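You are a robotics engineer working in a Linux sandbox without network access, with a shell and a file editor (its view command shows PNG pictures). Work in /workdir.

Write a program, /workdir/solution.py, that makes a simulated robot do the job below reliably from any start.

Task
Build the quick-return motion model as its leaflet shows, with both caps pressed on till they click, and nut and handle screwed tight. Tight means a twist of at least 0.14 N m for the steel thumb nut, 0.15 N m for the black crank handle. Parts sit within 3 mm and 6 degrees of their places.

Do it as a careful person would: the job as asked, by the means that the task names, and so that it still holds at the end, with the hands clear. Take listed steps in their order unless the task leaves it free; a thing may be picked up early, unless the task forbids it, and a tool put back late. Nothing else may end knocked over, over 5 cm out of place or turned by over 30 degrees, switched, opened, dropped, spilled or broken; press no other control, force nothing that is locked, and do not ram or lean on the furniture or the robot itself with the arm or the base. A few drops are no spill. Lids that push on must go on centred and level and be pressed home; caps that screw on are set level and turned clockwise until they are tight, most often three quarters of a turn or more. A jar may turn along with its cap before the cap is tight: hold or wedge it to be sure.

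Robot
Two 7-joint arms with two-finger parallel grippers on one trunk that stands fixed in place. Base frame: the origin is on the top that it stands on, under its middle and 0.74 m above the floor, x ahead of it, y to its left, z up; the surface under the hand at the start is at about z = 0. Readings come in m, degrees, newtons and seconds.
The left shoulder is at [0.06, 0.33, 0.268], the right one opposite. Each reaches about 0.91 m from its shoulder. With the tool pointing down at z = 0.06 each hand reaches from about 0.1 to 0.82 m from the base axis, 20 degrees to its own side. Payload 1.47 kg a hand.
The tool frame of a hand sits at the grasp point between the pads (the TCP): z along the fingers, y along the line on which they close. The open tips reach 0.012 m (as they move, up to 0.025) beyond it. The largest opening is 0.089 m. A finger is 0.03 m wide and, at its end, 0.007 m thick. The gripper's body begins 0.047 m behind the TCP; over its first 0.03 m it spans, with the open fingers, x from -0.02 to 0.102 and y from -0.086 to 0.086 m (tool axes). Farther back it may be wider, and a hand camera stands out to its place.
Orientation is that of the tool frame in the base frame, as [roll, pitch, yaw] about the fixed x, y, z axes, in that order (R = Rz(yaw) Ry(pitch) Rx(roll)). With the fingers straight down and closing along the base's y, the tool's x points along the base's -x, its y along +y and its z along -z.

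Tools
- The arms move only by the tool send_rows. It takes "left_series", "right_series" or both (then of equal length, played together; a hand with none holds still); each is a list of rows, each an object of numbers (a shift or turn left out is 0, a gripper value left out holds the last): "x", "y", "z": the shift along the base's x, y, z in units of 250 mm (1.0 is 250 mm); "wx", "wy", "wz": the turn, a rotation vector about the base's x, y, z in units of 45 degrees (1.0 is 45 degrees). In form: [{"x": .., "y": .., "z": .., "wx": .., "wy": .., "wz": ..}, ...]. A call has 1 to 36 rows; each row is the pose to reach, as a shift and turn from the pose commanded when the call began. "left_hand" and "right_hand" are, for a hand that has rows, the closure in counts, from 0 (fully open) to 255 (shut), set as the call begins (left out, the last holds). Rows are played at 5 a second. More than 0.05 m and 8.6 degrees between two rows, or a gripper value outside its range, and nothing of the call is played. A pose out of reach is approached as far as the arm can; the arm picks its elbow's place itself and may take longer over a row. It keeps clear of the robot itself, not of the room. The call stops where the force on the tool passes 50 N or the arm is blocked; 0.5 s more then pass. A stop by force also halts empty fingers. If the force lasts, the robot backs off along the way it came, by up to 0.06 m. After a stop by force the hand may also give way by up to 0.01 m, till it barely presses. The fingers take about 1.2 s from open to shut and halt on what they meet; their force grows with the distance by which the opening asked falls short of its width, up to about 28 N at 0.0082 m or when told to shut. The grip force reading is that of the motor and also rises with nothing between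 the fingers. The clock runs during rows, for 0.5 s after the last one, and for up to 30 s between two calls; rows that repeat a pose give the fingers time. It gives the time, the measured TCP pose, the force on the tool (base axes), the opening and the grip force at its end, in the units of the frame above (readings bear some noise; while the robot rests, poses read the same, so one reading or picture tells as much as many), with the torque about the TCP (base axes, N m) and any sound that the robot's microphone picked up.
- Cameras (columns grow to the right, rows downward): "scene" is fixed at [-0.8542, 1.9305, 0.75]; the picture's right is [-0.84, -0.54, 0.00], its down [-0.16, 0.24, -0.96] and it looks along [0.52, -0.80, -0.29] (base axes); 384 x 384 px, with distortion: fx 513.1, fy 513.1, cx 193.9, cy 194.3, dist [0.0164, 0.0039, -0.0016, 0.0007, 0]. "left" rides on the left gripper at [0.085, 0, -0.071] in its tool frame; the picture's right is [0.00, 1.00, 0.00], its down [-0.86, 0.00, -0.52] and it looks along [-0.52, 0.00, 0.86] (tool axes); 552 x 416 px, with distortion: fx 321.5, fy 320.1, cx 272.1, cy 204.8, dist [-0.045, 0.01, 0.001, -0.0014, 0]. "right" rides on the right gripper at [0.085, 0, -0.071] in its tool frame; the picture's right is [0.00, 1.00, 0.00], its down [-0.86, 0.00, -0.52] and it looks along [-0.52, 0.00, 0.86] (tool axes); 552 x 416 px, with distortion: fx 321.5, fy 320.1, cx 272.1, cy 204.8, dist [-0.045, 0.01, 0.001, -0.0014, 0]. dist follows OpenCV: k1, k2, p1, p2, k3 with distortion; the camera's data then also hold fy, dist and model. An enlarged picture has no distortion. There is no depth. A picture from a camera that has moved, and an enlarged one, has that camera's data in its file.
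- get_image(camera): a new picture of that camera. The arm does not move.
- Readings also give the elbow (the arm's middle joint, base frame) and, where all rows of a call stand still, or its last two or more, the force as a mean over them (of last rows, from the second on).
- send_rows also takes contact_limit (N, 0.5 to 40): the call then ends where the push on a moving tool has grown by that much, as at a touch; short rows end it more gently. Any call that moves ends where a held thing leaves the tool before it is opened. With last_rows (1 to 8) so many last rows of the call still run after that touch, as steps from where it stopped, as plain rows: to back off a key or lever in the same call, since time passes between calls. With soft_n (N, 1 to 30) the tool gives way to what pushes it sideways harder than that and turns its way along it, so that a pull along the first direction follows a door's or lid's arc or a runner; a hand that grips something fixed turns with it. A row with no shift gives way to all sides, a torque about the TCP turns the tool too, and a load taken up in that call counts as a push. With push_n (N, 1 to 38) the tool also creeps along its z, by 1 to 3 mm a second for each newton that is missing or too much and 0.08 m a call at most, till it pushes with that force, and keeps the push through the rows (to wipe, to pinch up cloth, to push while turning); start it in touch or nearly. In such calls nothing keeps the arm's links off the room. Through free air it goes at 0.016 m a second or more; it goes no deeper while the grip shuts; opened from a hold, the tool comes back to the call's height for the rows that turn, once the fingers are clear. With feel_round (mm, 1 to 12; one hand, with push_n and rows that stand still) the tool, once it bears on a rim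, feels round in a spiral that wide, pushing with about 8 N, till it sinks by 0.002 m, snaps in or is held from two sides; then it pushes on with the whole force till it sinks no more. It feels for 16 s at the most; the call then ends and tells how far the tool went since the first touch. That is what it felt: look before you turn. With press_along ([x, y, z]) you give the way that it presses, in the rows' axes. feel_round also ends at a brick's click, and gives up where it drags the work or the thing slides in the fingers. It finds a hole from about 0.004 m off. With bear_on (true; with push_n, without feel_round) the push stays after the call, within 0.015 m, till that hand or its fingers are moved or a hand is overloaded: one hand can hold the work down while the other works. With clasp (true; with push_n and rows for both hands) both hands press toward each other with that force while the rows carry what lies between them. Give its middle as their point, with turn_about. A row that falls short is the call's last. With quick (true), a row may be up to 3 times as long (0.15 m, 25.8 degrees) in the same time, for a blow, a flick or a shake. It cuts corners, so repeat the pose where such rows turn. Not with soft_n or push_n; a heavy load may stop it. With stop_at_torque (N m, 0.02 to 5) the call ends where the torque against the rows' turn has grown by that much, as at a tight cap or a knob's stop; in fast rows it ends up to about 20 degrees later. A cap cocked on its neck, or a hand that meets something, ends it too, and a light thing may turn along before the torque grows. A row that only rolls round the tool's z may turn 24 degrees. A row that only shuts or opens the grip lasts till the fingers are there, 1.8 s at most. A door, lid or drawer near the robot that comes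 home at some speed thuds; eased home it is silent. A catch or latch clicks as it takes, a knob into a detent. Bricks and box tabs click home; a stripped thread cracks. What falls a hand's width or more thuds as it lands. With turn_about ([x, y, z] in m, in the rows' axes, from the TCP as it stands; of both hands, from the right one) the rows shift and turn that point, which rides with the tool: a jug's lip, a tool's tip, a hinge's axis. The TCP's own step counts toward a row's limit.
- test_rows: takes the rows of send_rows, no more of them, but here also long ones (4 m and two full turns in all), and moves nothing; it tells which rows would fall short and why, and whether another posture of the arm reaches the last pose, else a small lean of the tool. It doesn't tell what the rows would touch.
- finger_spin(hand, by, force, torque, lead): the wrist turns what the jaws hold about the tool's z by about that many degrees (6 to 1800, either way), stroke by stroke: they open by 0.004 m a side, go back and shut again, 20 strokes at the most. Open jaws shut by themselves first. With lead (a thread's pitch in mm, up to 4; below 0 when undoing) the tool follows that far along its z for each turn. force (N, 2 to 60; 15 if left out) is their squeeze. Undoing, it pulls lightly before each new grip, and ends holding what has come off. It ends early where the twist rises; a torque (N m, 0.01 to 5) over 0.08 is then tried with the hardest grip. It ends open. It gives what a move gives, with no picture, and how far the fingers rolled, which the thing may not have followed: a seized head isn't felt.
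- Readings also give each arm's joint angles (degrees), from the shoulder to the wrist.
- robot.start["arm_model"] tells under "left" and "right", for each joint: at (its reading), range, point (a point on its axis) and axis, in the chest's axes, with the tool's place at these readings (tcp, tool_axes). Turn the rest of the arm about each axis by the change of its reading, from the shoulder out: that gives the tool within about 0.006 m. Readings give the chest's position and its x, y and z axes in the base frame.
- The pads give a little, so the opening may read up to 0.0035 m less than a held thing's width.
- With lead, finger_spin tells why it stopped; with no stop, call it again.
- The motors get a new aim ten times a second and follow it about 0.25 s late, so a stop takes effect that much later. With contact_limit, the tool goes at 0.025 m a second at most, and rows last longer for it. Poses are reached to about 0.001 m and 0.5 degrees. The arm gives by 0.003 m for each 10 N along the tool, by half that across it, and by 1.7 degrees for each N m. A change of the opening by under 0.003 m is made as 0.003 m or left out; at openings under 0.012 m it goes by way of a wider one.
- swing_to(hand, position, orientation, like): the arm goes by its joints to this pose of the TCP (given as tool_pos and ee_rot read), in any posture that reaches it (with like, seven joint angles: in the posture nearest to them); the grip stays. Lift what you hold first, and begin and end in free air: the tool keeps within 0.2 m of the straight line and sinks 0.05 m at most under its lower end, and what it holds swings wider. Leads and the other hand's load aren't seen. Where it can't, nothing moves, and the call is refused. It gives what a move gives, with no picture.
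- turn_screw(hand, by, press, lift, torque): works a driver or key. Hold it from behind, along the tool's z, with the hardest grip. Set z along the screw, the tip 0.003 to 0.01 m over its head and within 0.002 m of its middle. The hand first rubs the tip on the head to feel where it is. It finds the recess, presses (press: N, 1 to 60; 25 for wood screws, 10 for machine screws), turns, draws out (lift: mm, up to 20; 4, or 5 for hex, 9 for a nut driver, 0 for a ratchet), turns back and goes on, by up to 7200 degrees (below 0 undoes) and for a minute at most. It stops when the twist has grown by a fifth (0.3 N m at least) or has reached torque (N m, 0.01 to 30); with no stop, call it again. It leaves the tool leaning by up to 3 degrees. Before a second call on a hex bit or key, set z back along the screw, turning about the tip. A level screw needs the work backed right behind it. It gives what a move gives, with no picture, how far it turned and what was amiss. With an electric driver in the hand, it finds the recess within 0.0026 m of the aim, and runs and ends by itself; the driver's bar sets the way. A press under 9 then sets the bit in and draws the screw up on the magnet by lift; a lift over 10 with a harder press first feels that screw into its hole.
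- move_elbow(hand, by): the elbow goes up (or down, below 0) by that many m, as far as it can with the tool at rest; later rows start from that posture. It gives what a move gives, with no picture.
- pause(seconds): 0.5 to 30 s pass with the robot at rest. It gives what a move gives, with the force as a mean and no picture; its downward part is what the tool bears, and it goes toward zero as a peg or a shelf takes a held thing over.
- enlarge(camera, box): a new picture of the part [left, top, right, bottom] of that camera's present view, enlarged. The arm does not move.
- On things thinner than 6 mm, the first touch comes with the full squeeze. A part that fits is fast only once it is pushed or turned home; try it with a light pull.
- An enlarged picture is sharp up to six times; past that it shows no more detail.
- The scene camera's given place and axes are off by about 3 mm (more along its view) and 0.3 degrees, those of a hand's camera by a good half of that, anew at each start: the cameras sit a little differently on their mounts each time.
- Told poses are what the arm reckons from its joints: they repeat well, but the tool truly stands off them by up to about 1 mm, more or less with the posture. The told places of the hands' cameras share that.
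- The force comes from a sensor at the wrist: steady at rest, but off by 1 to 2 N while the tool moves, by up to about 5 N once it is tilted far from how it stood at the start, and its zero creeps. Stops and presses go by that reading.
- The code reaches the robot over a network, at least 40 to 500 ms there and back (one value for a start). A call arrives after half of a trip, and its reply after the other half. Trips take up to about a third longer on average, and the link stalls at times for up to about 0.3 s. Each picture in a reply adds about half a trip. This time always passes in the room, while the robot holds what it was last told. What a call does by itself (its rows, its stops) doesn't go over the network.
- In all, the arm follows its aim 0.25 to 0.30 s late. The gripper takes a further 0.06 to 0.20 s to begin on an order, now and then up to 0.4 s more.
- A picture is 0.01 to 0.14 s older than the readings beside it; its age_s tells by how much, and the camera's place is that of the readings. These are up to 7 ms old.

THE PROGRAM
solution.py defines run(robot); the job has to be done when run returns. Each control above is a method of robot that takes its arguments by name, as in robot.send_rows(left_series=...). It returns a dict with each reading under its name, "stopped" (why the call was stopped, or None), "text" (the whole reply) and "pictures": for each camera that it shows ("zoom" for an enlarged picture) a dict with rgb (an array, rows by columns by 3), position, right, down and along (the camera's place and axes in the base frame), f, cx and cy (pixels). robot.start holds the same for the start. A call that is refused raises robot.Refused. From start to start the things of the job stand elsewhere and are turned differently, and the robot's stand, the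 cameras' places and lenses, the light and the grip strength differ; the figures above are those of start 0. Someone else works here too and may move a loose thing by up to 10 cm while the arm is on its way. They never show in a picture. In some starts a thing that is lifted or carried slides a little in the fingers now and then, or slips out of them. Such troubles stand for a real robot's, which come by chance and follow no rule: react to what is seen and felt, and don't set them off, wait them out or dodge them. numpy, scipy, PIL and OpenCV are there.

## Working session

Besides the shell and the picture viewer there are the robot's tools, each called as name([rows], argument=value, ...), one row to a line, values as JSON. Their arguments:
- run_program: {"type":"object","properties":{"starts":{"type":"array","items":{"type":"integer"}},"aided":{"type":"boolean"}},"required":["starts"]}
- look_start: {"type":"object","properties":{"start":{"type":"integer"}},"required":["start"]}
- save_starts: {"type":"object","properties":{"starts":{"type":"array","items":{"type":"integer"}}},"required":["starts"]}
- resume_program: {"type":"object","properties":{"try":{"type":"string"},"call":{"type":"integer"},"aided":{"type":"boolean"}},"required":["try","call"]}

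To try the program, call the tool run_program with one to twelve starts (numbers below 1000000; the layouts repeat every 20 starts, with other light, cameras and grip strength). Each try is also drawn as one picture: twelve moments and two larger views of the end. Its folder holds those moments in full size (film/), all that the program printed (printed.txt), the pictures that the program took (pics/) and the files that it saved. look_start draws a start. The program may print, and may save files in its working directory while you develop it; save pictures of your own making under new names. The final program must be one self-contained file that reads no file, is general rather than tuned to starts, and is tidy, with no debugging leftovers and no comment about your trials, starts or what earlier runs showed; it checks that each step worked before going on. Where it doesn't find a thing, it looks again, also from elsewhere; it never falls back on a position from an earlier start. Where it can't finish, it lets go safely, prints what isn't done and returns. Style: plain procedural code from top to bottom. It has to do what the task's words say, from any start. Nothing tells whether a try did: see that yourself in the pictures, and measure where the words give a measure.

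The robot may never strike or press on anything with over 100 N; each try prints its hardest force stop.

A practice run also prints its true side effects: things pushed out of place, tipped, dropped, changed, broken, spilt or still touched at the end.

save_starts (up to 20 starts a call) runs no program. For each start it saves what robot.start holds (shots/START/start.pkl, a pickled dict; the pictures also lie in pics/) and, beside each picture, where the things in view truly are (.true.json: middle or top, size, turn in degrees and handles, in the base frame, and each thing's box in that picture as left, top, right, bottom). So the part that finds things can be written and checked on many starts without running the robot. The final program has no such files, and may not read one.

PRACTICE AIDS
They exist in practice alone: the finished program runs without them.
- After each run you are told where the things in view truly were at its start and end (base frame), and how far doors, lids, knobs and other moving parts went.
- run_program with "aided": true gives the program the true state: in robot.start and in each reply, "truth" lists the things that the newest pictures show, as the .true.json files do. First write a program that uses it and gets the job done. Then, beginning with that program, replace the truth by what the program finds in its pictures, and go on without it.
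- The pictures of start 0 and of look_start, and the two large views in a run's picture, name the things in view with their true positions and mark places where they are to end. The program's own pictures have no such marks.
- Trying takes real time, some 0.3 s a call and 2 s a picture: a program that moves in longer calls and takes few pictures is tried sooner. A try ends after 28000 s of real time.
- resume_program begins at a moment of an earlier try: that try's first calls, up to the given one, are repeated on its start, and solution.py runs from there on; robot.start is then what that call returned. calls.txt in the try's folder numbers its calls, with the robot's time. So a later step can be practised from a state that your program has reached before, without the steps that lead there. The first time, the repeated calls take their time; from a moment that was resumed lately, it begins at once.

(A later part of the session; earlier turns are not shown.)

```bash
cd /workdir && cat src/70_job* && cat src/20_parts*
```

```text
# ---------------------------------------------------------------- the seats on the motion board

def placed(cell, kind):
    return [thing for thing in cell.things if thing.placed and thing.kind is kind]


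def seat_of(cell, kind, number):
    """Where the part belongs, as things now stand.

    marks: the points that decide the place; bases: the parts that carry them; depth: how far the part goes down
    from the first touch; lean: how far the tool may lean; short: how far the part may slide down by itself;
    proud: how high it stands till it is made fast; play: how far it may lie off along its own axes;
    entry, cant: the shift and turn with which it is first set on; hold_down: the force that steadies the slotted arm.
    """
    def seat(at, level, angle, marks, depth, bases=(), **special):
        usual = dict(lean=32, short=2, proud=0, play=(0, 0, 0), entry=np.zeros(3), cant=np.eye(3), hold_down=0)
        return Record(pose=cell.board.pose @ pose((*at, level), turn(Z, angle)), depth=depth, **usual | special,
                      marks=place(cell.board.pose, [(*spot, z) for spot, z in marks]),
                      bases=[thing for base in bases for thing in placed(cell, base)])

    def spot_on(base, point):
        return place(inverse(cell.board.pose) @ placed(cell, base)[0].pose, point)[:2]

    on_board, fastener = cell.board.pose[:3, :2], dict(lean=8, short=0, play=(5, 5, 0))
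    if kind is WHEEL:
        return seat(AXLE, WHEEL_LEVEL, 90, [(AXLE, 33), (TIMING_HOLE, BOARD_TOP)], 16)
    if kind is PIN:
        hole = spot_on(WHEEL, (-33, 0, 8))
        return seat(TIMING_HOLE, 8, 0, [(hole, 27), (AXLE, 37)], 19, [WHEEL], lean=47, short=13,
                    entry=on_board @ (hole - TIMING_HOLE))
    if kind is RAIL:
        x = RAIL_TRACKS[number]
        return seat((x, RAIL_MIDDLE), BOARD_TOP, 90, [((x, RAIL_MIDDLE + y), 26) for y in (-48, 48)], 12)
    if kind is DOUBLE_ARROW:
        pegs = [(np.add(ARROW_PLACE, (0, y)), 23) for y in (-22, 22)]
        return seat(ARROW_PLACE, BOARD_TOP, 90, pegs, 9, lean=47, short=4)
    if kind is CURVED_ARROW:
        return seat(AXLE, BOARD_TOP, 0, [(polar(64, angle, AXLE), 23) for angle in (-125, -80)], 9, short=4)
    if kind is NUT:
        return seat(PIVOT, 45, 0, [(PIVOT, 53)], 10, proud=8, **fastener)
    crank = spot_on(WHEEL, (CRANK, 0, 38))
    if kind is ARM:
        return seat(PIVOT, ARM_LEVEL, heading(crank - PIVOT), [(PIVOT, 53), (crank, 53)], 20, [WHEEL])
    if kind is HANDLE:
        return seat(crank, 47, 0, [(crank, 54)], 10, [WHEEL], proud=3, **fastener)
    tip = spot_on(ARM, (ARM_LENGTH, 0, 23))
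    if kind is BLOCK:
        return seat(crank, ARM_LEVEL, heading(tip - PIVOT), [(crank, 53)], 20, [WHEEL, ARM], lean=17, short=5)
    ram = np.array([RAM_TRACK, 0]) if kind is RAM else spot_on(RAM, (0, 0, 44))
    linked = np.array([ram[0], tip[1] - np.sqrt(LINK_LENGTH ** 2 - (ram[0] - tip[0]) ** 2)])
    if kind is RAM:
        marks = [(tip, 57)] + [((x, linked[1]), 30) for x in RAIL_TRACKS]
        return seat(linked, BOARD_TOP, 90, marks, 14, [ARM], short=6, play=(10, 0, 0))
    if kind is LINK:
        return seat((tip + linked) / 2, LINK_LEVEL, heading(tip - linked), [(tip, 57), (ram, 57)], 17, [ARM, RAM],
                    entry=on_board @ (ram - linked), cant=turn(np.cross(on_board @ unit(tip - linked), Z), 4.5), hold_down=15)
    if number == 0:
        return seat(tip, 52, 0, [(tip, 57)], 8, [ARM, LINK], proud=2, hold_down=34, **fastener)
    return seat(ram, 52, 0, [(ram, 57)], 8, [RAM], proud=2, **fastener)


def nearest_place(seat, frame):
    """The seat's pose, slid toward the frame as far as its play allows."""
    return seat.pose @ pose(np.clip(place(inverse(seat.pose), frame[:3, 3]), np.negative(seat.play), seat.play))


def fit_built(thing, frame, views, others):
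    """The merit and the pose of a part of the model that stood at the frame, and may have slid or turned as it is free to."""
    model, best = thing.kind.model, (-1, frame)
    spreads = ((2, 2, 1), (0.15, 0.15, 0.5)) if thing.kind is BOARD else ((1, 1, 0.7), (0.4, 0.4, 1.5))
    for step in (0, -1, 1, -2, 2, -3, 3, -4, 4)[:1 if thing.kind is BOARD else None]:
        guess = frame @ (pose(3 * step * X) if thing.kind is RAM else pose(axes=turn(Z, step * 100 / model.radius)))
        fit = refine(model, guess, views, (2, 1, 0.5, 0.3), others, belief(guess, *spreads))
        best = max(best, (support(model, fit, views, others).edges - 0.04 * (step != 0), fit), key=lambda pair: pair[0])
        if best[0] > 0.6:
            break
    return best


def refit_assembly(cell, bases, views):
    """Fits the motion board and the given parts on it to the views; tells whether they are as expected.

    If the part that was fitted last is amiss, its step is opened again.
    """
    built = [thing for thing in standing(cell) if thing.placed or thing is cell.board]

    def fit_all(shift):
        poses, merits = {thing: shifted(thing.pose, shift) for thing in built}, []
        for thing in [cell.board] + bases:
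            others = [(other.kind.model, poses[other]) for other in built if other is not thing and other.placed]
            merit, frame = fit_built(thing, poses[thing], views, others)
            change = frame @ inverse(poses[thing])
            poses.update({other: change @ poses[other] for other in (built if thing is cell.board else [thing])})
            merits.append(merit)
        return merits[1:] or merits, poses

    merits, poses = fit_all(np.zeros(3))
    if np.mean(merits) < 0.45:
        merits, poses = max([(merits, poses)] + [fit_all(shift) for shift in (3 * X, -3 * X, 3 * Y, -3 * Y)],
                            key=lambda fit: np.mean(fit[0]))
    if min(merits) > 0.28:
        for thing, frame in poses.items():
            thing.pose = frame
    elif len(bases) > 1 and bases[-1] is cell.latest and merits[0] > 0.45:
        cell.latest.placed = False
    return min(merits) > 0.28


def views_of_seat(cell, hand, tool, marks, margin):
    """Two pictures of the marks from poses near the given one of the tool."""
    ahead, options = unit(tool[:3, 0] * (1, 1, 0)), []
    points = (marks[:, None] + 6 * np.array([X, -X, Y, -Y, Z / 2, -Z])).reshape(-1, 3)
    for x, y, z in itertools.product(range(-75, 76, 25), (0, -25, 25, -45, 45, -70, 70), (20, 45, 75)):
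        stop = shifted(tool, x * ahead + y * np.cross(Z, ahead) + z * Z)
        options.append((1.5 * share_in_view(hand, stop, points) - np.linalg.norm((x, y, z)) / 300, hand, stop))
    return two_views(cell, options, marks, margin, 4.5)


def find_board_again(cell):
    x, y = cell.board.pose[:2, 3]
    for spots in ([(x + 50, y - 90, 0), (x + 50, y + 90, 0)], [(380, cell.middle + y, 20) for y in (-250, 0, 250)]):
        if find_board(cell, overviews(cell, spots)):
            return True
    return False


# ---------------------------------------------------------------- fitting the parts

FASTENERS, TIGHT, PITCH = (CAP, NUT, HANDLE), 0.22, 1.0


def seating_now(cell, hand, seat):
    """The way to seat the part as it is held, with more leeway than when the grasp was chosen."""
    seat = Record(**{**vars(seat), "short": seat.short + 2, "lean": seat.lean + 6})
    return seating(hand, hand.load.kind, hand.in_hand, hand.grip_width, seat,
                   surroundings(standing(cell), seat.pose[:3, 3]), reach_checker(cell))


def canted(seat, tool):
    return turned_about(tool, seat.pose[:3, 3], seat.cant)


def line_up(cell, hand, number):
    """Brings the held part to just above its seat; gives the seat and the tool's pose at it, or None."""
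    def tool_at_seat():
        return seat.pose @ way.alike @ inverse(hand.in_hand)

    kind = hand.load.kind
    seat = seat_of(cell, kind, number)
    way = seating_now(cell, hand, seat)
    if way is None:
        return None
    views = views_of_seat(cell, hand, shifted(tool_at_seat(), seat.depth * Z), seat.marks, 24)
    if len(views) < 2:
        return None
    if not refit_assembly(cell, seat.bases, views):
        find_board_again(cell)
        return None
    seat = seat_of(cell, kind, number)
    above = seat.entry + (seat.depth + 5) * Z
    if not travel(cell, hand, shifted(tool_at_seat(), above + 10 * Z), tool_at_seat()):
        return None
    measure_load(cell, hand)
    way = seating_now(cell, hand, seat)
    if way is None:
        return None
    tool, seat.short = tool_at_seat(), way.short
    if turn_size(tool[:3, :3] @ hand.tool[:3, :3].T) > 3 and not travel(cell, hand, shifted(tool, above + 10 * Z), tool):
        return None
    return (seat, tool) if adjust(cell, hand, shifted(canted(seat, tool), above)) else None


def wiggle(cell, hand, angle):
    """Turns the held part a little about its axis and back, pressing it lightly down."""
    axes, middle = hand.tool[:3, :3], place(hand.tool @ hand.in_hand, (0, 0, 0))
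    move(cell, hand, turned_about(hand.tool, middle, turn(Z, angle)), 1, push_n=3, press_along=[0, 0, -1],
         stop_at_torque=0.08)
    move(cell, hand, turned_about(hand.tool, middle, axes @ hand.tool[:3, :3].T), 1, rest=8, push_n=4,
         press_along=[0, 0, -1])


def set_in(cell, hand, seat, tool):
    """Starts a part that has two things to join: it enters the one that can move, and draws it into line with the other."""
    if advance(cell, hand, shifted(canted(seat, tool), seat.entry + 13 * Z), -Z, 20, 6) > 2:
        return False
    adjust(cell, hand, shifted(canted(seat, tool), 13 * Z))
    if hand.load.kind is LINK:
        if advance(cell, hand, shifted(canted(seat, tool), 8 * Z), -Z, 20, 6) > 1.5:
            return False
        adjust(cell, hand, shifted(tool, 8 * Z))
    return True


def slide_on(cell, hand, seat, tool):
    """Lowers the held part onto its seat, feeling for it if it catches; tells whether it went on.

    The pins that take the link and the caps give way to feeling, so for them a fresh look is tried first.
    """
    def height():
        return hand.tool[2, 3] - tool[2, 3] - seat.short - seat.proud

    kind = hand.load.kind
    if (kind is LINK or np.linalg.norm(seat.entry) > 0.4) and not set_in(cell, hand, seat, tool):
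        return False
    advance(cell, hand, shifted(tool, (seat.short - 2) * Z), -Z, 30, 5)
    for _ in range(2):
        if height() > 2:
            press(cell, hand, 10, 10)
        if height() > 3 and (kind not in (LINK, CAP) or cell.misses > 1):
            press(cell, hand, 10, 1, feel_round=3)
    for angle in (8, -8) if kind is BLOCK else ():
        if -0.5 < height() < 4:
            wiggle(cell, hand, angle)
    return height() < 2.5


def steady_arm(cell, hand, seat):
    """Has the other hand bear on the slotted arm beside its pivot, so that it can't tip when its far end is pressed."""
    helper, way = other_hand(cell, hand), seating_now(cell, hand, seat)
    joints = reach(cell, hand, seat.pose @ way.alike @ inverse(hand.in_hand), hand.width, spare=SPARE)
    angle = None if joints is None else steadying(hand, joints, helper, bearing_postures(cell, helper))
    if angle is None or not travel(cell, helper, bearing_pose(cell, angle, HOVER), bearing_pose(cell, angle, 0), 1):
        return False
    if not refit_assembly(cell, [], [look(cell, helper, place(cell.board.pose, [(*PIVOT, 40)]), 50, 3.5)]):
        find_board_again(cell)
        return False
    set_fingers(cell, helper, 0)
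    helper.bearing = True
    if not adjust(cell, helper, bearing_pose(cell, angle, 30)):
        return False
    advance(cell, helper, bearing_pose(cell, angle, -2), -Z, 14, 8)
    for force in (8, 15, 22, 27, 31, 34):
        if force <= seat.hold_down:
            bear_down(cell, helper, force)
    return abs(helper.tool[2, 3] - bearing_pose(cell, angle, 0)[2, 3]) < 3 and helper.force[2] > seat.hold_down - 8


def press_on(cell, hand, seat):
    """Presses on the top of a cap with the finger tips till it clicks; tells whether it did."""
    top = pose(place(seat.pose, (0, 0, 13)) + finger_tip(0) * Z, pointing_down(heading(hand.tool[:3, 0])))
    move(cell, hand, shifted(hand.tool, 28 * Z), 5)
    set_fingers(cell, hand, 0)
    if adjust(cell, hand, shifted(top, 10 * Z)):
        hand.bearing = True
        advance(cell, hand, shifted(top, -2 * Z), -Z, 14, 4)
        for force in (8, 12, 16, 20, 24, 28, 31, 34, 37):
            if "snap" not in cell.heard:
                bear_down(cell, hand, force)
    return "snap" in cell.heard


def screw_on(cell, hand, level):
    """Turns the held nut or handle down to about the level of the tool; tells whether it got tight."""
    release(hand)
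    for _ in range(6):
        reply = take_readings(cell, cell.robot.finger_spin(hand=hand.name, by=1800, force=25, torque=TIGHT, lead=PITCH))
        if reply["stopped"] or hand.tool[2, 3] < level - 3:
            return "torque" in str(reply["stopped"])
    return False


def true_pose(cell, thing, frame, views):
    """The pose of a part on the model that the views bear out best, from the given one upward, and its merit."""
    model = thing.kind.model
    others = [(other.kind.model, other.pose) for other in standing(cell) if other.placed and other is not thing]
    guesses = [shifted(frame, rise * Z) for rise in (0, 4, 8, 13)]
    if model.radius > 30:
        guesses += [turned_about(frame, place(frame, (end, *model.centre[1:])), turn(frame[:3, 1], side * 450 / model.radius))
                    for end, side in zip(model.bounds[:, 0], (-0.5, 0.5))]
    guesses += [frame @ pose(x * X) for x in (-7, -3.5, 3.5, 7) if thing.kind is RAM]
    fits = [refine(model, guess, views, (2, 1, 0.5, 0.3), others, belief(guess, (2, 2, 2), (2, 2, 3))) for guess in guesses]
    merits = [support(model, fit, views, others).edges - 0.03 * (number > 0) for number, fit in enumerate(fits)]
    return fits[np.argmax(merits)], max(merits)


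def check_seated(cell, hand, thing, seat):
    """Looks whether the part sits on its seat, and notes where it is; one that felt tight has the benefit of the doubt."""
    kind = thing.kind
    views = views_of_seat(cell, hand, shifted(hand.tool, -45 * Z), place(seat.pose, kind.cloud[::len(kind.cloud) // 9]), 8)
    thing.pose, merit = true_pose(cell, thing, seat.pose, views) if len(views) == 2 else (seat.pose, 0)
    if merit < 0.3:
        thing.pose = seat.pose
        return kind in FASTENERS
    frame = nearest_place(seat, thing.pose)
    if not same_pose(kind, thing.pose, frame, 2.8, 5 if kind.spins else 10):
        return False
    others = [(other.kind.model, other.pose) for other in standing(cell) if other.placed]
    thing.pose = refine(kind.model, frame, views, (2, 1, 0.5, 0.3), others, belief(frame, (1.5, 1.5, 0.1), (0.1, 0.1, 2)))
    return True


def attach(cell, hand, number):
    """Puts the held part on, makes it fast and lets go; gives its seat, or None if it didn't go on."""
    kind, aim = hand.load.kind, line_up(cell, hand, number)
    if aim is None:
        return None
    seat, tool = aim
    cell.heard = ""
    if not slide_on(cell, hand, seat, tool) and "snap" not in cell.heard:
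        cell.misses += 1
        move(cell, hand, shifted(hand.tool, (seat.depth + 20) * Z), 4)
        measure_load(cell, hand)
        return None
    seat.fast = kind not in (NUT, HANDLE) or screw_on(cell, hand, tool[2, 3])
    let_go(cell, hand, hand.grip_width + RELEASE)
    if kind is CAP:
        seat.fast = press_on(cell, hand, seat)
    lift_off(cell, hand)
    return seat


def install(cell, hand, number):
    """Fits the held part, with the other hand's help where it is needed, and notes whether it sits as it should."""
    thing, helper = hand.load, other_hand(cell, hand)
    seat = seat_of(cell, thing.kind, number)
    seat = attach(cell, hand, number) if not seat.hold_down or steady_arm(cell, hand, seat) else None
    if helper.bearing:
        lift_off(cell, helper)
    if seat is not None and seat.fast:
        thing.pose = seat.pose
        thing.placed = thing.kind is CAP or check_seated(cell, hand, thing, seat)


def fetch(cell, thing, seat):
    """Finds the part and picks it up, or shifts it if it can't be picked up; tells whether there is still hope."""
    if not locate(cell, thing):
        return False
    kind, frame = thing.kind, nearest_place(seat, thing.pose)
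    thing.placed = kind not in FASTENERS and same_pose(kind, thing.pose, frame, 2.2, 5)
    plan = None if thing.placed else plan_pick(cell, thing, seat)
    if plan is None:
        return thing.placed or shove(cell, thing)
    if grip(cell, thing, plan):
        if kind in (NUT, HANDLE) and same_pose(kind, thing.pose, frame, 7, 15):
            take_readings(cell, cell.robot.finger_spin(hand=plan.hand.name, by=-1800, force=40, lead=-PITCH))
        lift(cell, plan.hand)
    return True


def next_move(cell, thing, number):
    """Does what the part's state calls for; tells whether there is still hope of fitting it."""
    hand, seat = holder_of(cell, thing), seat_of(cell, thing.kind, number)
    busy = next((arm for arm in cell.hands if arm.load not in (None, thing)), None)
    if busy is not None:
        put_down(cell, busy)
    elif hand is None:
        return fetch(cell, thing, seat)
    elif seating_now(cell, hand, seat) is not None:
        install(cell, hand, number)
    elif abs(hand.in_hand[1, 2]) < 0.5 or not hand_over(cell, hand, seat):
        put_down(cell, hand)
    return True


STEPS = ((WHEEL, 0), (PIN, 0), (ARM, 0), (BLOCK, 0), (RAIL, 0), (RAIL, 1), (RAM, 0), (LINK, 0), (CAP, 0), (CAP, 1),
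         (HANDLE, 0), (NUT, 0), (DOUBLE_ARROW, 0), (CURVED_ARROW, 0))


def open_steps(cell):
    """The steps of the leaflet that are still to do, in its order."""
    return [(kind, number) for kind, number in STEPS if len(placed(cell, kind)) <= number]


def fit_part(cell, kind, number):
    """Fetches a part of the kind and fits it, trying again after a mishap; tells whether the work can go on."""
    thing = min((thing for thing in cell.things if thing.kind is kind and not thing.placed),
                key=lambda thing: thing.pose is None)
    cell.misses, cell.spots = 0, []
    for attempt in range(24):
        for hand in cell.hands if attempt % 6 == 0 else ():
            hand.shunned.clear()
        try:
            if not next_move(cell, thing, number):
                break
        except Slip as slip:
            clear_after_slip(cell, *slip.args)
        except cell.robot.Refused:
            continue
        if (kind, number) not in open_steps(cell)[:1]:
            cell.latest = thing if thing.placed else None
            return True
    return False


def clear_away(cell):
    """Puts down what a hand still holds, and takes both hands back from the work."""
    for hand in sorted(cell.hands, key=lambda hand: not hand.bearing):
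        hand.shunned.clear()
        with contextlib.suppress(Slip, cell.robot.Refused):
            if hand.bearing:
                lift_off(cell, hand)
            for _ in range(4):
                if hand.load is not None:
                    put_down(cell, hand)
            for goal in parking_poses(hand):
                if travel(cell, hand, goal):
                    break


def run(robot):
    cell = new_cell(robot)
    if take_stock(cell):
        for _ in range(len(STEPS) + 6):
            if not open_steps(cell) or not fit_part(cell, *open_steps(cell)[0]):
                break
    clear_away(cell)
    if open_steps(cell):
        print("Not fitted:", ", ".join(kind.name for kind, _ in open_steps(cell)))
    else:
        print("The model is built: both caps clicked, and the nut and the handle are tight.")
# ---------------------------------------------------------------- the kit

BOARD_TOP, TRAY_TOP = 16.0, 8.0
AXLE, PIVOT, TIMING_HOLE = np.array([-30.0, 32.0]), np.array([-130.0, 32.0]), np.array([-30.0, -1.0])
CRANK, ARM_LENGTH, LINK_LENGTH = 22.0, 205.0, 75.0
RAM_TRACK, RAIL_TRACKS, RAIL_MIDDLE, ARROW_PLACE = 84.0, (64.5, 103.5), -36.0, (136.0, -36.0)
WHEEL_LEVEL, ARM_LEVEL, LINK_LEVEL = 19.0, 37.0, 46.0


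def stud(bottom, shoulder, top, at):
    return solid(None, [(4, bottom), (4, shoulder - 0.5), (3.5, shoulder), (3, shoulder + 0.01), (3, top - 1), (2, top)],
                 "steel", at, (1, 1))


def polar(radius, angle, centre=(0, 0)):
    return arc(centre, radius, angle, angle, 1)[0]


def board_bodies():
    rail_pegs = [(x, RAIL_MIDDLE + y) for x in RAIL_TRACKS for y in (-48, 48)]
    arrow_pegs = [np.add(ARROW_PLACE, (0, y)) for y in (-22, 22)] + [polar(64, a, AXLE) for a in (-125, -80)]
    return [solid(rectangle(316, 212, 4), [(0, 0), (0, BOARD_TOP - 0.6), (-0.6, BOARD_TOP)], "white"),
            solid(None, [(12, BOARD_TOP), (12, WHEEL_LEVEL)], "black", AXLE, (1, 1)), peg(4, WHEEL_LEVEL, 35, AXLE),
            solid(None, [(13, BOARD_TOP), (13, ARM_LEVEL - 0.3), (12.7, ARM_LEVEL)], "black", PIVOT, (1, 1)),
            stud(ARM_LEVEL, 46, 56, PIVOT),
            solid(None, [(3.15, 6), (3.15, BOARD_TOP - 0.3), (3.45, BOARD_TOP)], None, TIMING_HOLE, (1, 1), True),
            *[peg(3, BOARD_TOP, 28, at) for at in rail_pegs], *[peg(2.5, BOARD_TOP, 25, at) for at in arrow_pegs]]


def wheel_bodies():
    return [solid(None, bevelled(0, 8, 0.4, 44), "blue"),
            solid(rectangle(46, 24, 12), [(0, 8), (0, 17.7), (-0.3, 18)], "blue", (CRANK / 2, 0), (1, 1)),
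            stud(18, 28, 38, (CRANK, 0)), bore(4.25, 0, 18), bore(3.25, 0, 8, (-33, 0))]


def arm_bodies():
    half = np.vstack([arc((ARM_LENGTH, 0), 10, 0, 90, 7), arc((134, 9.5), 8, 3.6, 90, 6),
                      arc((66, 9.5), 8, 90, 176.4, 6), arc((0, 0), 10, 90, 180, 7)])
    return [solid(np.vstack([half, half[-2:0:-1] * (1, -1)]), bevelled(0, 8, 0.4), "yellow"),
            peg(3, 8, 23, (ARM_LENGTH, 0)), bore(4.25, 0, 8, bevel=0.4),
            solid(rectangle(68.4, 20.8), bevelled(0, 8, -0.4), None, (100.2, 0), hole=True)]


def block_bodies():
    lower = [(-1.1, 0), (-0.85, 0.25), (-0.85, 1.15), (-0.5, 1.16), (0, 1.65)]
    return [solid(rectangle(20, 20), lower + [(grow, 10 - z) for grow, z in lower[::-1]], "brass"), bore(4.28, 0, 10)]


def double_arrow_bodies():
    half = np.array([(54, 0), (32, 14), (32, 6.5), (-32, 6.5), (-32, 14)])
    return [solid(np.vstack([half, -half]), bevelled(0, 12, 0.3), "red"), *[bore(2.8, 0, 12, (x, 0)) for x in (-22, 22)]]


def curved_arrow_bodies():
    outline = np.vstack([arc((0, 0), 70.5, -135, -68.7, 16), polar(78.2, -68.7), polar(66.3, -47.3), polar(49.8, -68.7),
                         arc((0, 0), 57.5, -68.7, -135, 16)])
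    return [solid(outline, bevelled(0, 12, 0.3), "red"), *[bore(2.8, 0, 12, polar(64, a)) for a in (-125, -80)]]


def faces(width, length, bottom, top, at=(0, 0), angle=0.0, cost=0.0, roll=0.0):
    """Two opposite faces that the fingers can take; they run along the x axis of the frame."""
    spots = np.meshgrid(np.linspace(-length / 2, length / 2, 7), [0], np.linspace(-0.45, 0.45, 9) * (top - bottom))
    return Record(frame=pose((*at, (bottom + top) / 2), turn(Z, angle) @ turn(X, roll)), width=width, length=length,
                  cost=cost, spots=np.reshape(spots, (3, -1)).T)


def round_faces(radius, bottom, top):
    return [faces(2 * radius, 0, bottom, top, angle=angle) for angle in range(0, 180, 15)]


def kind(name, bodies, step, grips=(), spins=1, flips=False, rests=((X, 0),), twins=(), fixed=False):
    """A kind of thing. spins: in how many ways it looks the same when turned about z (0 for a round thing);
    flips: it is the same upside down; rests: the turns that lay it on a side on which it can rest;
    twins: the turns, with shifts along x, after which it has nearly the same outline."""
    model = shape(bodies, step)
    turns = [turn(Z, 360 / (spins or 24) * i) for i in range(spins or 24)]
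    turns += [turn(X, 180) @ rotation for rotation in turns if flips]
    points = np.vstack([model.edge[model.crease], model.skin])
    slab = np.array([model.bounds[0], (*model.bounds[1, :2], bodies[0].profile[-1, 1])]) if model.radius > 150 else None
    if slab is not None:
        points = points[(points[:, 2] > slab[1, 2] + 0.1) | (np.arange(len(points)) < model.crease.sum())]
    cloud = points[np.unique(np.floor(points / 1.6), axis=0, return_index=True)[1]]
    return Record(name=name, model=model, grips=grips, spins=spins, flips=flips, fixed=fixed, slab=slab, cloud=cloud,
                  rests=[turn(*rest) for rest in rests], grasps=None,
                  twins=[shifted(turned_about(np.eye(4), model.centre, turn(axis, angle)), x * X) for axis, angle, x in twins],
                  alike=[turned_about(np.eye(4), model.centre * flips, rotation) for rotation in turns])


FACE_OR_SIDE, EITHER_FACE, ANY_WAY = ((X, 0), (X, 90)), ((X, 0), (X, 180)), ((X, 0), (X, 90), (X, 180))
BOARD = kind("motion board", board_bodies(), 1.5, fixed=True)
TRAY = kind("parts board", [solid(rectangle(260, 320), [(0, 0), (0, TRAY_TOP - 0.8), (-0.8, TRAY_TOP)], "sky")], 3.0, spins=2, fixed=True)
REST = kind("wooden rest", [solid(rectangle(28, 8), [(0, 0), (0, 10)], "wood")], 1.0, spins=2, fixed=True)
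HOLDER = kind("pin holder", [solid(None, [(8, 0), (8, 19)], "wood"), bore(3.5, 0, 19)], 1.0, spins=0, fixed=True)
TRAY_FITTINGS = ([(HOLDER, (92, -1.7)), (REST, (-87.3, 73.3)), (REST, (-87.3, -76.7))],
                 [(REST, (78, -62)), (REST, (78, -108))])
LEAFLET_WIDTH, LEAFLET_LEAN = 420.0, 27.0
WHEEL = kind("crank wheel", wheel_bodies(), 1.5, [faces(24, 22, 8, 18, (CRANK / 2, 0))], rests=EITHER_FACE)
PIN = kind("timing pin", [solid(None, [(8, 19), (8, 34), (7, 35)], "orange"),
                          solid(None, [(1.8, 0), (3, 1.2), (3, 19)], "steel", ends=(-1, -1))],
           0.7, round_faces(8, 19, 34), spins=0, rests=ANY_WAY)
ARM = kind("slotted arm", arm_bodies(), 1.5,
           [faces(35, 28, 0, 8, (x, 0), cost=cost) for x, cost in ((100, 0), (84, 0.1), (116, 0.2))]
           + [faces(20, 28, 0, 8, (x, 0), cost=cost) for x, cost in ((38, 0.6), (162, 0.9))],
           rests=EITHER_FACE, twins=[(Z, 180, 0), (Z, 180, 4.6), (Z, 180, -4.6), (Z, 0, 4.6), (Z, 0, -4.6)])
BLOCK = kind("slide block", block_bodies(), 0.7, [faces(20, 19, 1.5, 8.5, angle=a) for a in (0, 90)],
             spins=4, flips=True, rests=FACE_OR_SIDE)
RAIL = kind("guide rail", [solid(rectangle(128, 12, 1), bevelled(0, 14, 0.5), "steel"),
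                           *[bore(3.2, 0, 14, (x, 0), 0.5) for x in (-48, 48)]],
            1.0, [faces(12, 28, 0, 14, (x, 0), cost=abs(x) / 40) for x in (0, -18, 18, -36, 36)]
            + [faces(14, 28, 1, 13, (x, 0), roll=90) for x in (-48, 48)],
            spins=2, flips=True, rests=FACE_OR_SIDE, twins=[(X, 90, 0)])
RAM = kind("ram", [solid(rectangle(44, 26), [(-0.3, 0), (0, 0.3), (0, 29.2), (-0.8, 30)], "green"), peg(3, 30, 44)],
           1.0, [faces(26, 28, 14, 29), faces(44, 25, 14, 29, angle=90, cost=0.3)], spins=2,
           rests=((X, 0), (X, 90), (Y, 90)))
LINK = kind("link", [solid(rectangle(93, 18, 9), bevelled(0, 6, 0.4), "black"),
                     *[bore(3.3, 0, 6, (x, 0), 0.4) for x in (-LINK_LENGTH / 2, LINK_LENGTH / 2)]],
            1.0, [faces(18, 28, 0, 6, (x, 0), cost=abs(x) / 20) for x in (0, -4, 4, -14, 14)], spins=2, flips=True)
CAP = kind("push cap", [solid(None, [(7.5, 0), (8, 0.5), (8, 11.5), (6.5, 13)], "white"),
                        solid(None, [(3.7, 0), (3.1, 0.6), (3.1, 9)], None, ends=(-1, -1), hole=True)],
           0.7, round_faces(8, 0.5, 11.5), spins=0, rests=ANY_WAY, twins=[(X, 180, 0)])
NUT = kind("thumb nut", [solid(None, bevelled(3, 13, 0.3, 10.7), "steel"),
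                         solid(None, [(7, 0), (7.5, 0.5), (7.5, 3)], "steel", ends=(-1, -1)), bore(3.3, 0, 13, bevel=0.7)],
           0.7, round_faces(10.7, 3, 13), spins=0, rests=ANY_WAY, twins=[(X, 180, 0)])
HANDLE = kind("crank handle", [solid(None, [(12.6, 0), (12.9, 0.3), (12.9, 10.8), (12.4, 11.1), (12.4, 19), (9.4, 22)],
                                     "black"),
                               solid(None, [(3.9, 0), (3.3, 0.6), (3.3, 12)], None, ends=(-1, -1), hole=True)],
              0.7, round_faces(12.9, 0.5, 19), spins=0, rests=ANY_WAY, twins=[(X, 180, 0)])
DOUBLE_ARROW = kind("double arrow", double_arrow_bodies(), 1.0,
                    [faces(13, 28, 0, 12, (x, 0), cost=abs(x) / 30) for x in (0, -8, 8, -14, 14)]
                    + [faces(13, 10, 0, 12, (x, 0), cost=1.5) for x in (-21, -17, 17, 21)], spins=2, flips=True)
CURVED_ARROW = kind("curved arrow", curved_arrow_bodies(), 1.0,
                    [faces(14.6, 28, 0, 12, polar(63.2, a), a + 90, abs(a + 100) / 40) for a in range(-120, -85, 5)],
                    rests=EITHER_FACE)
```

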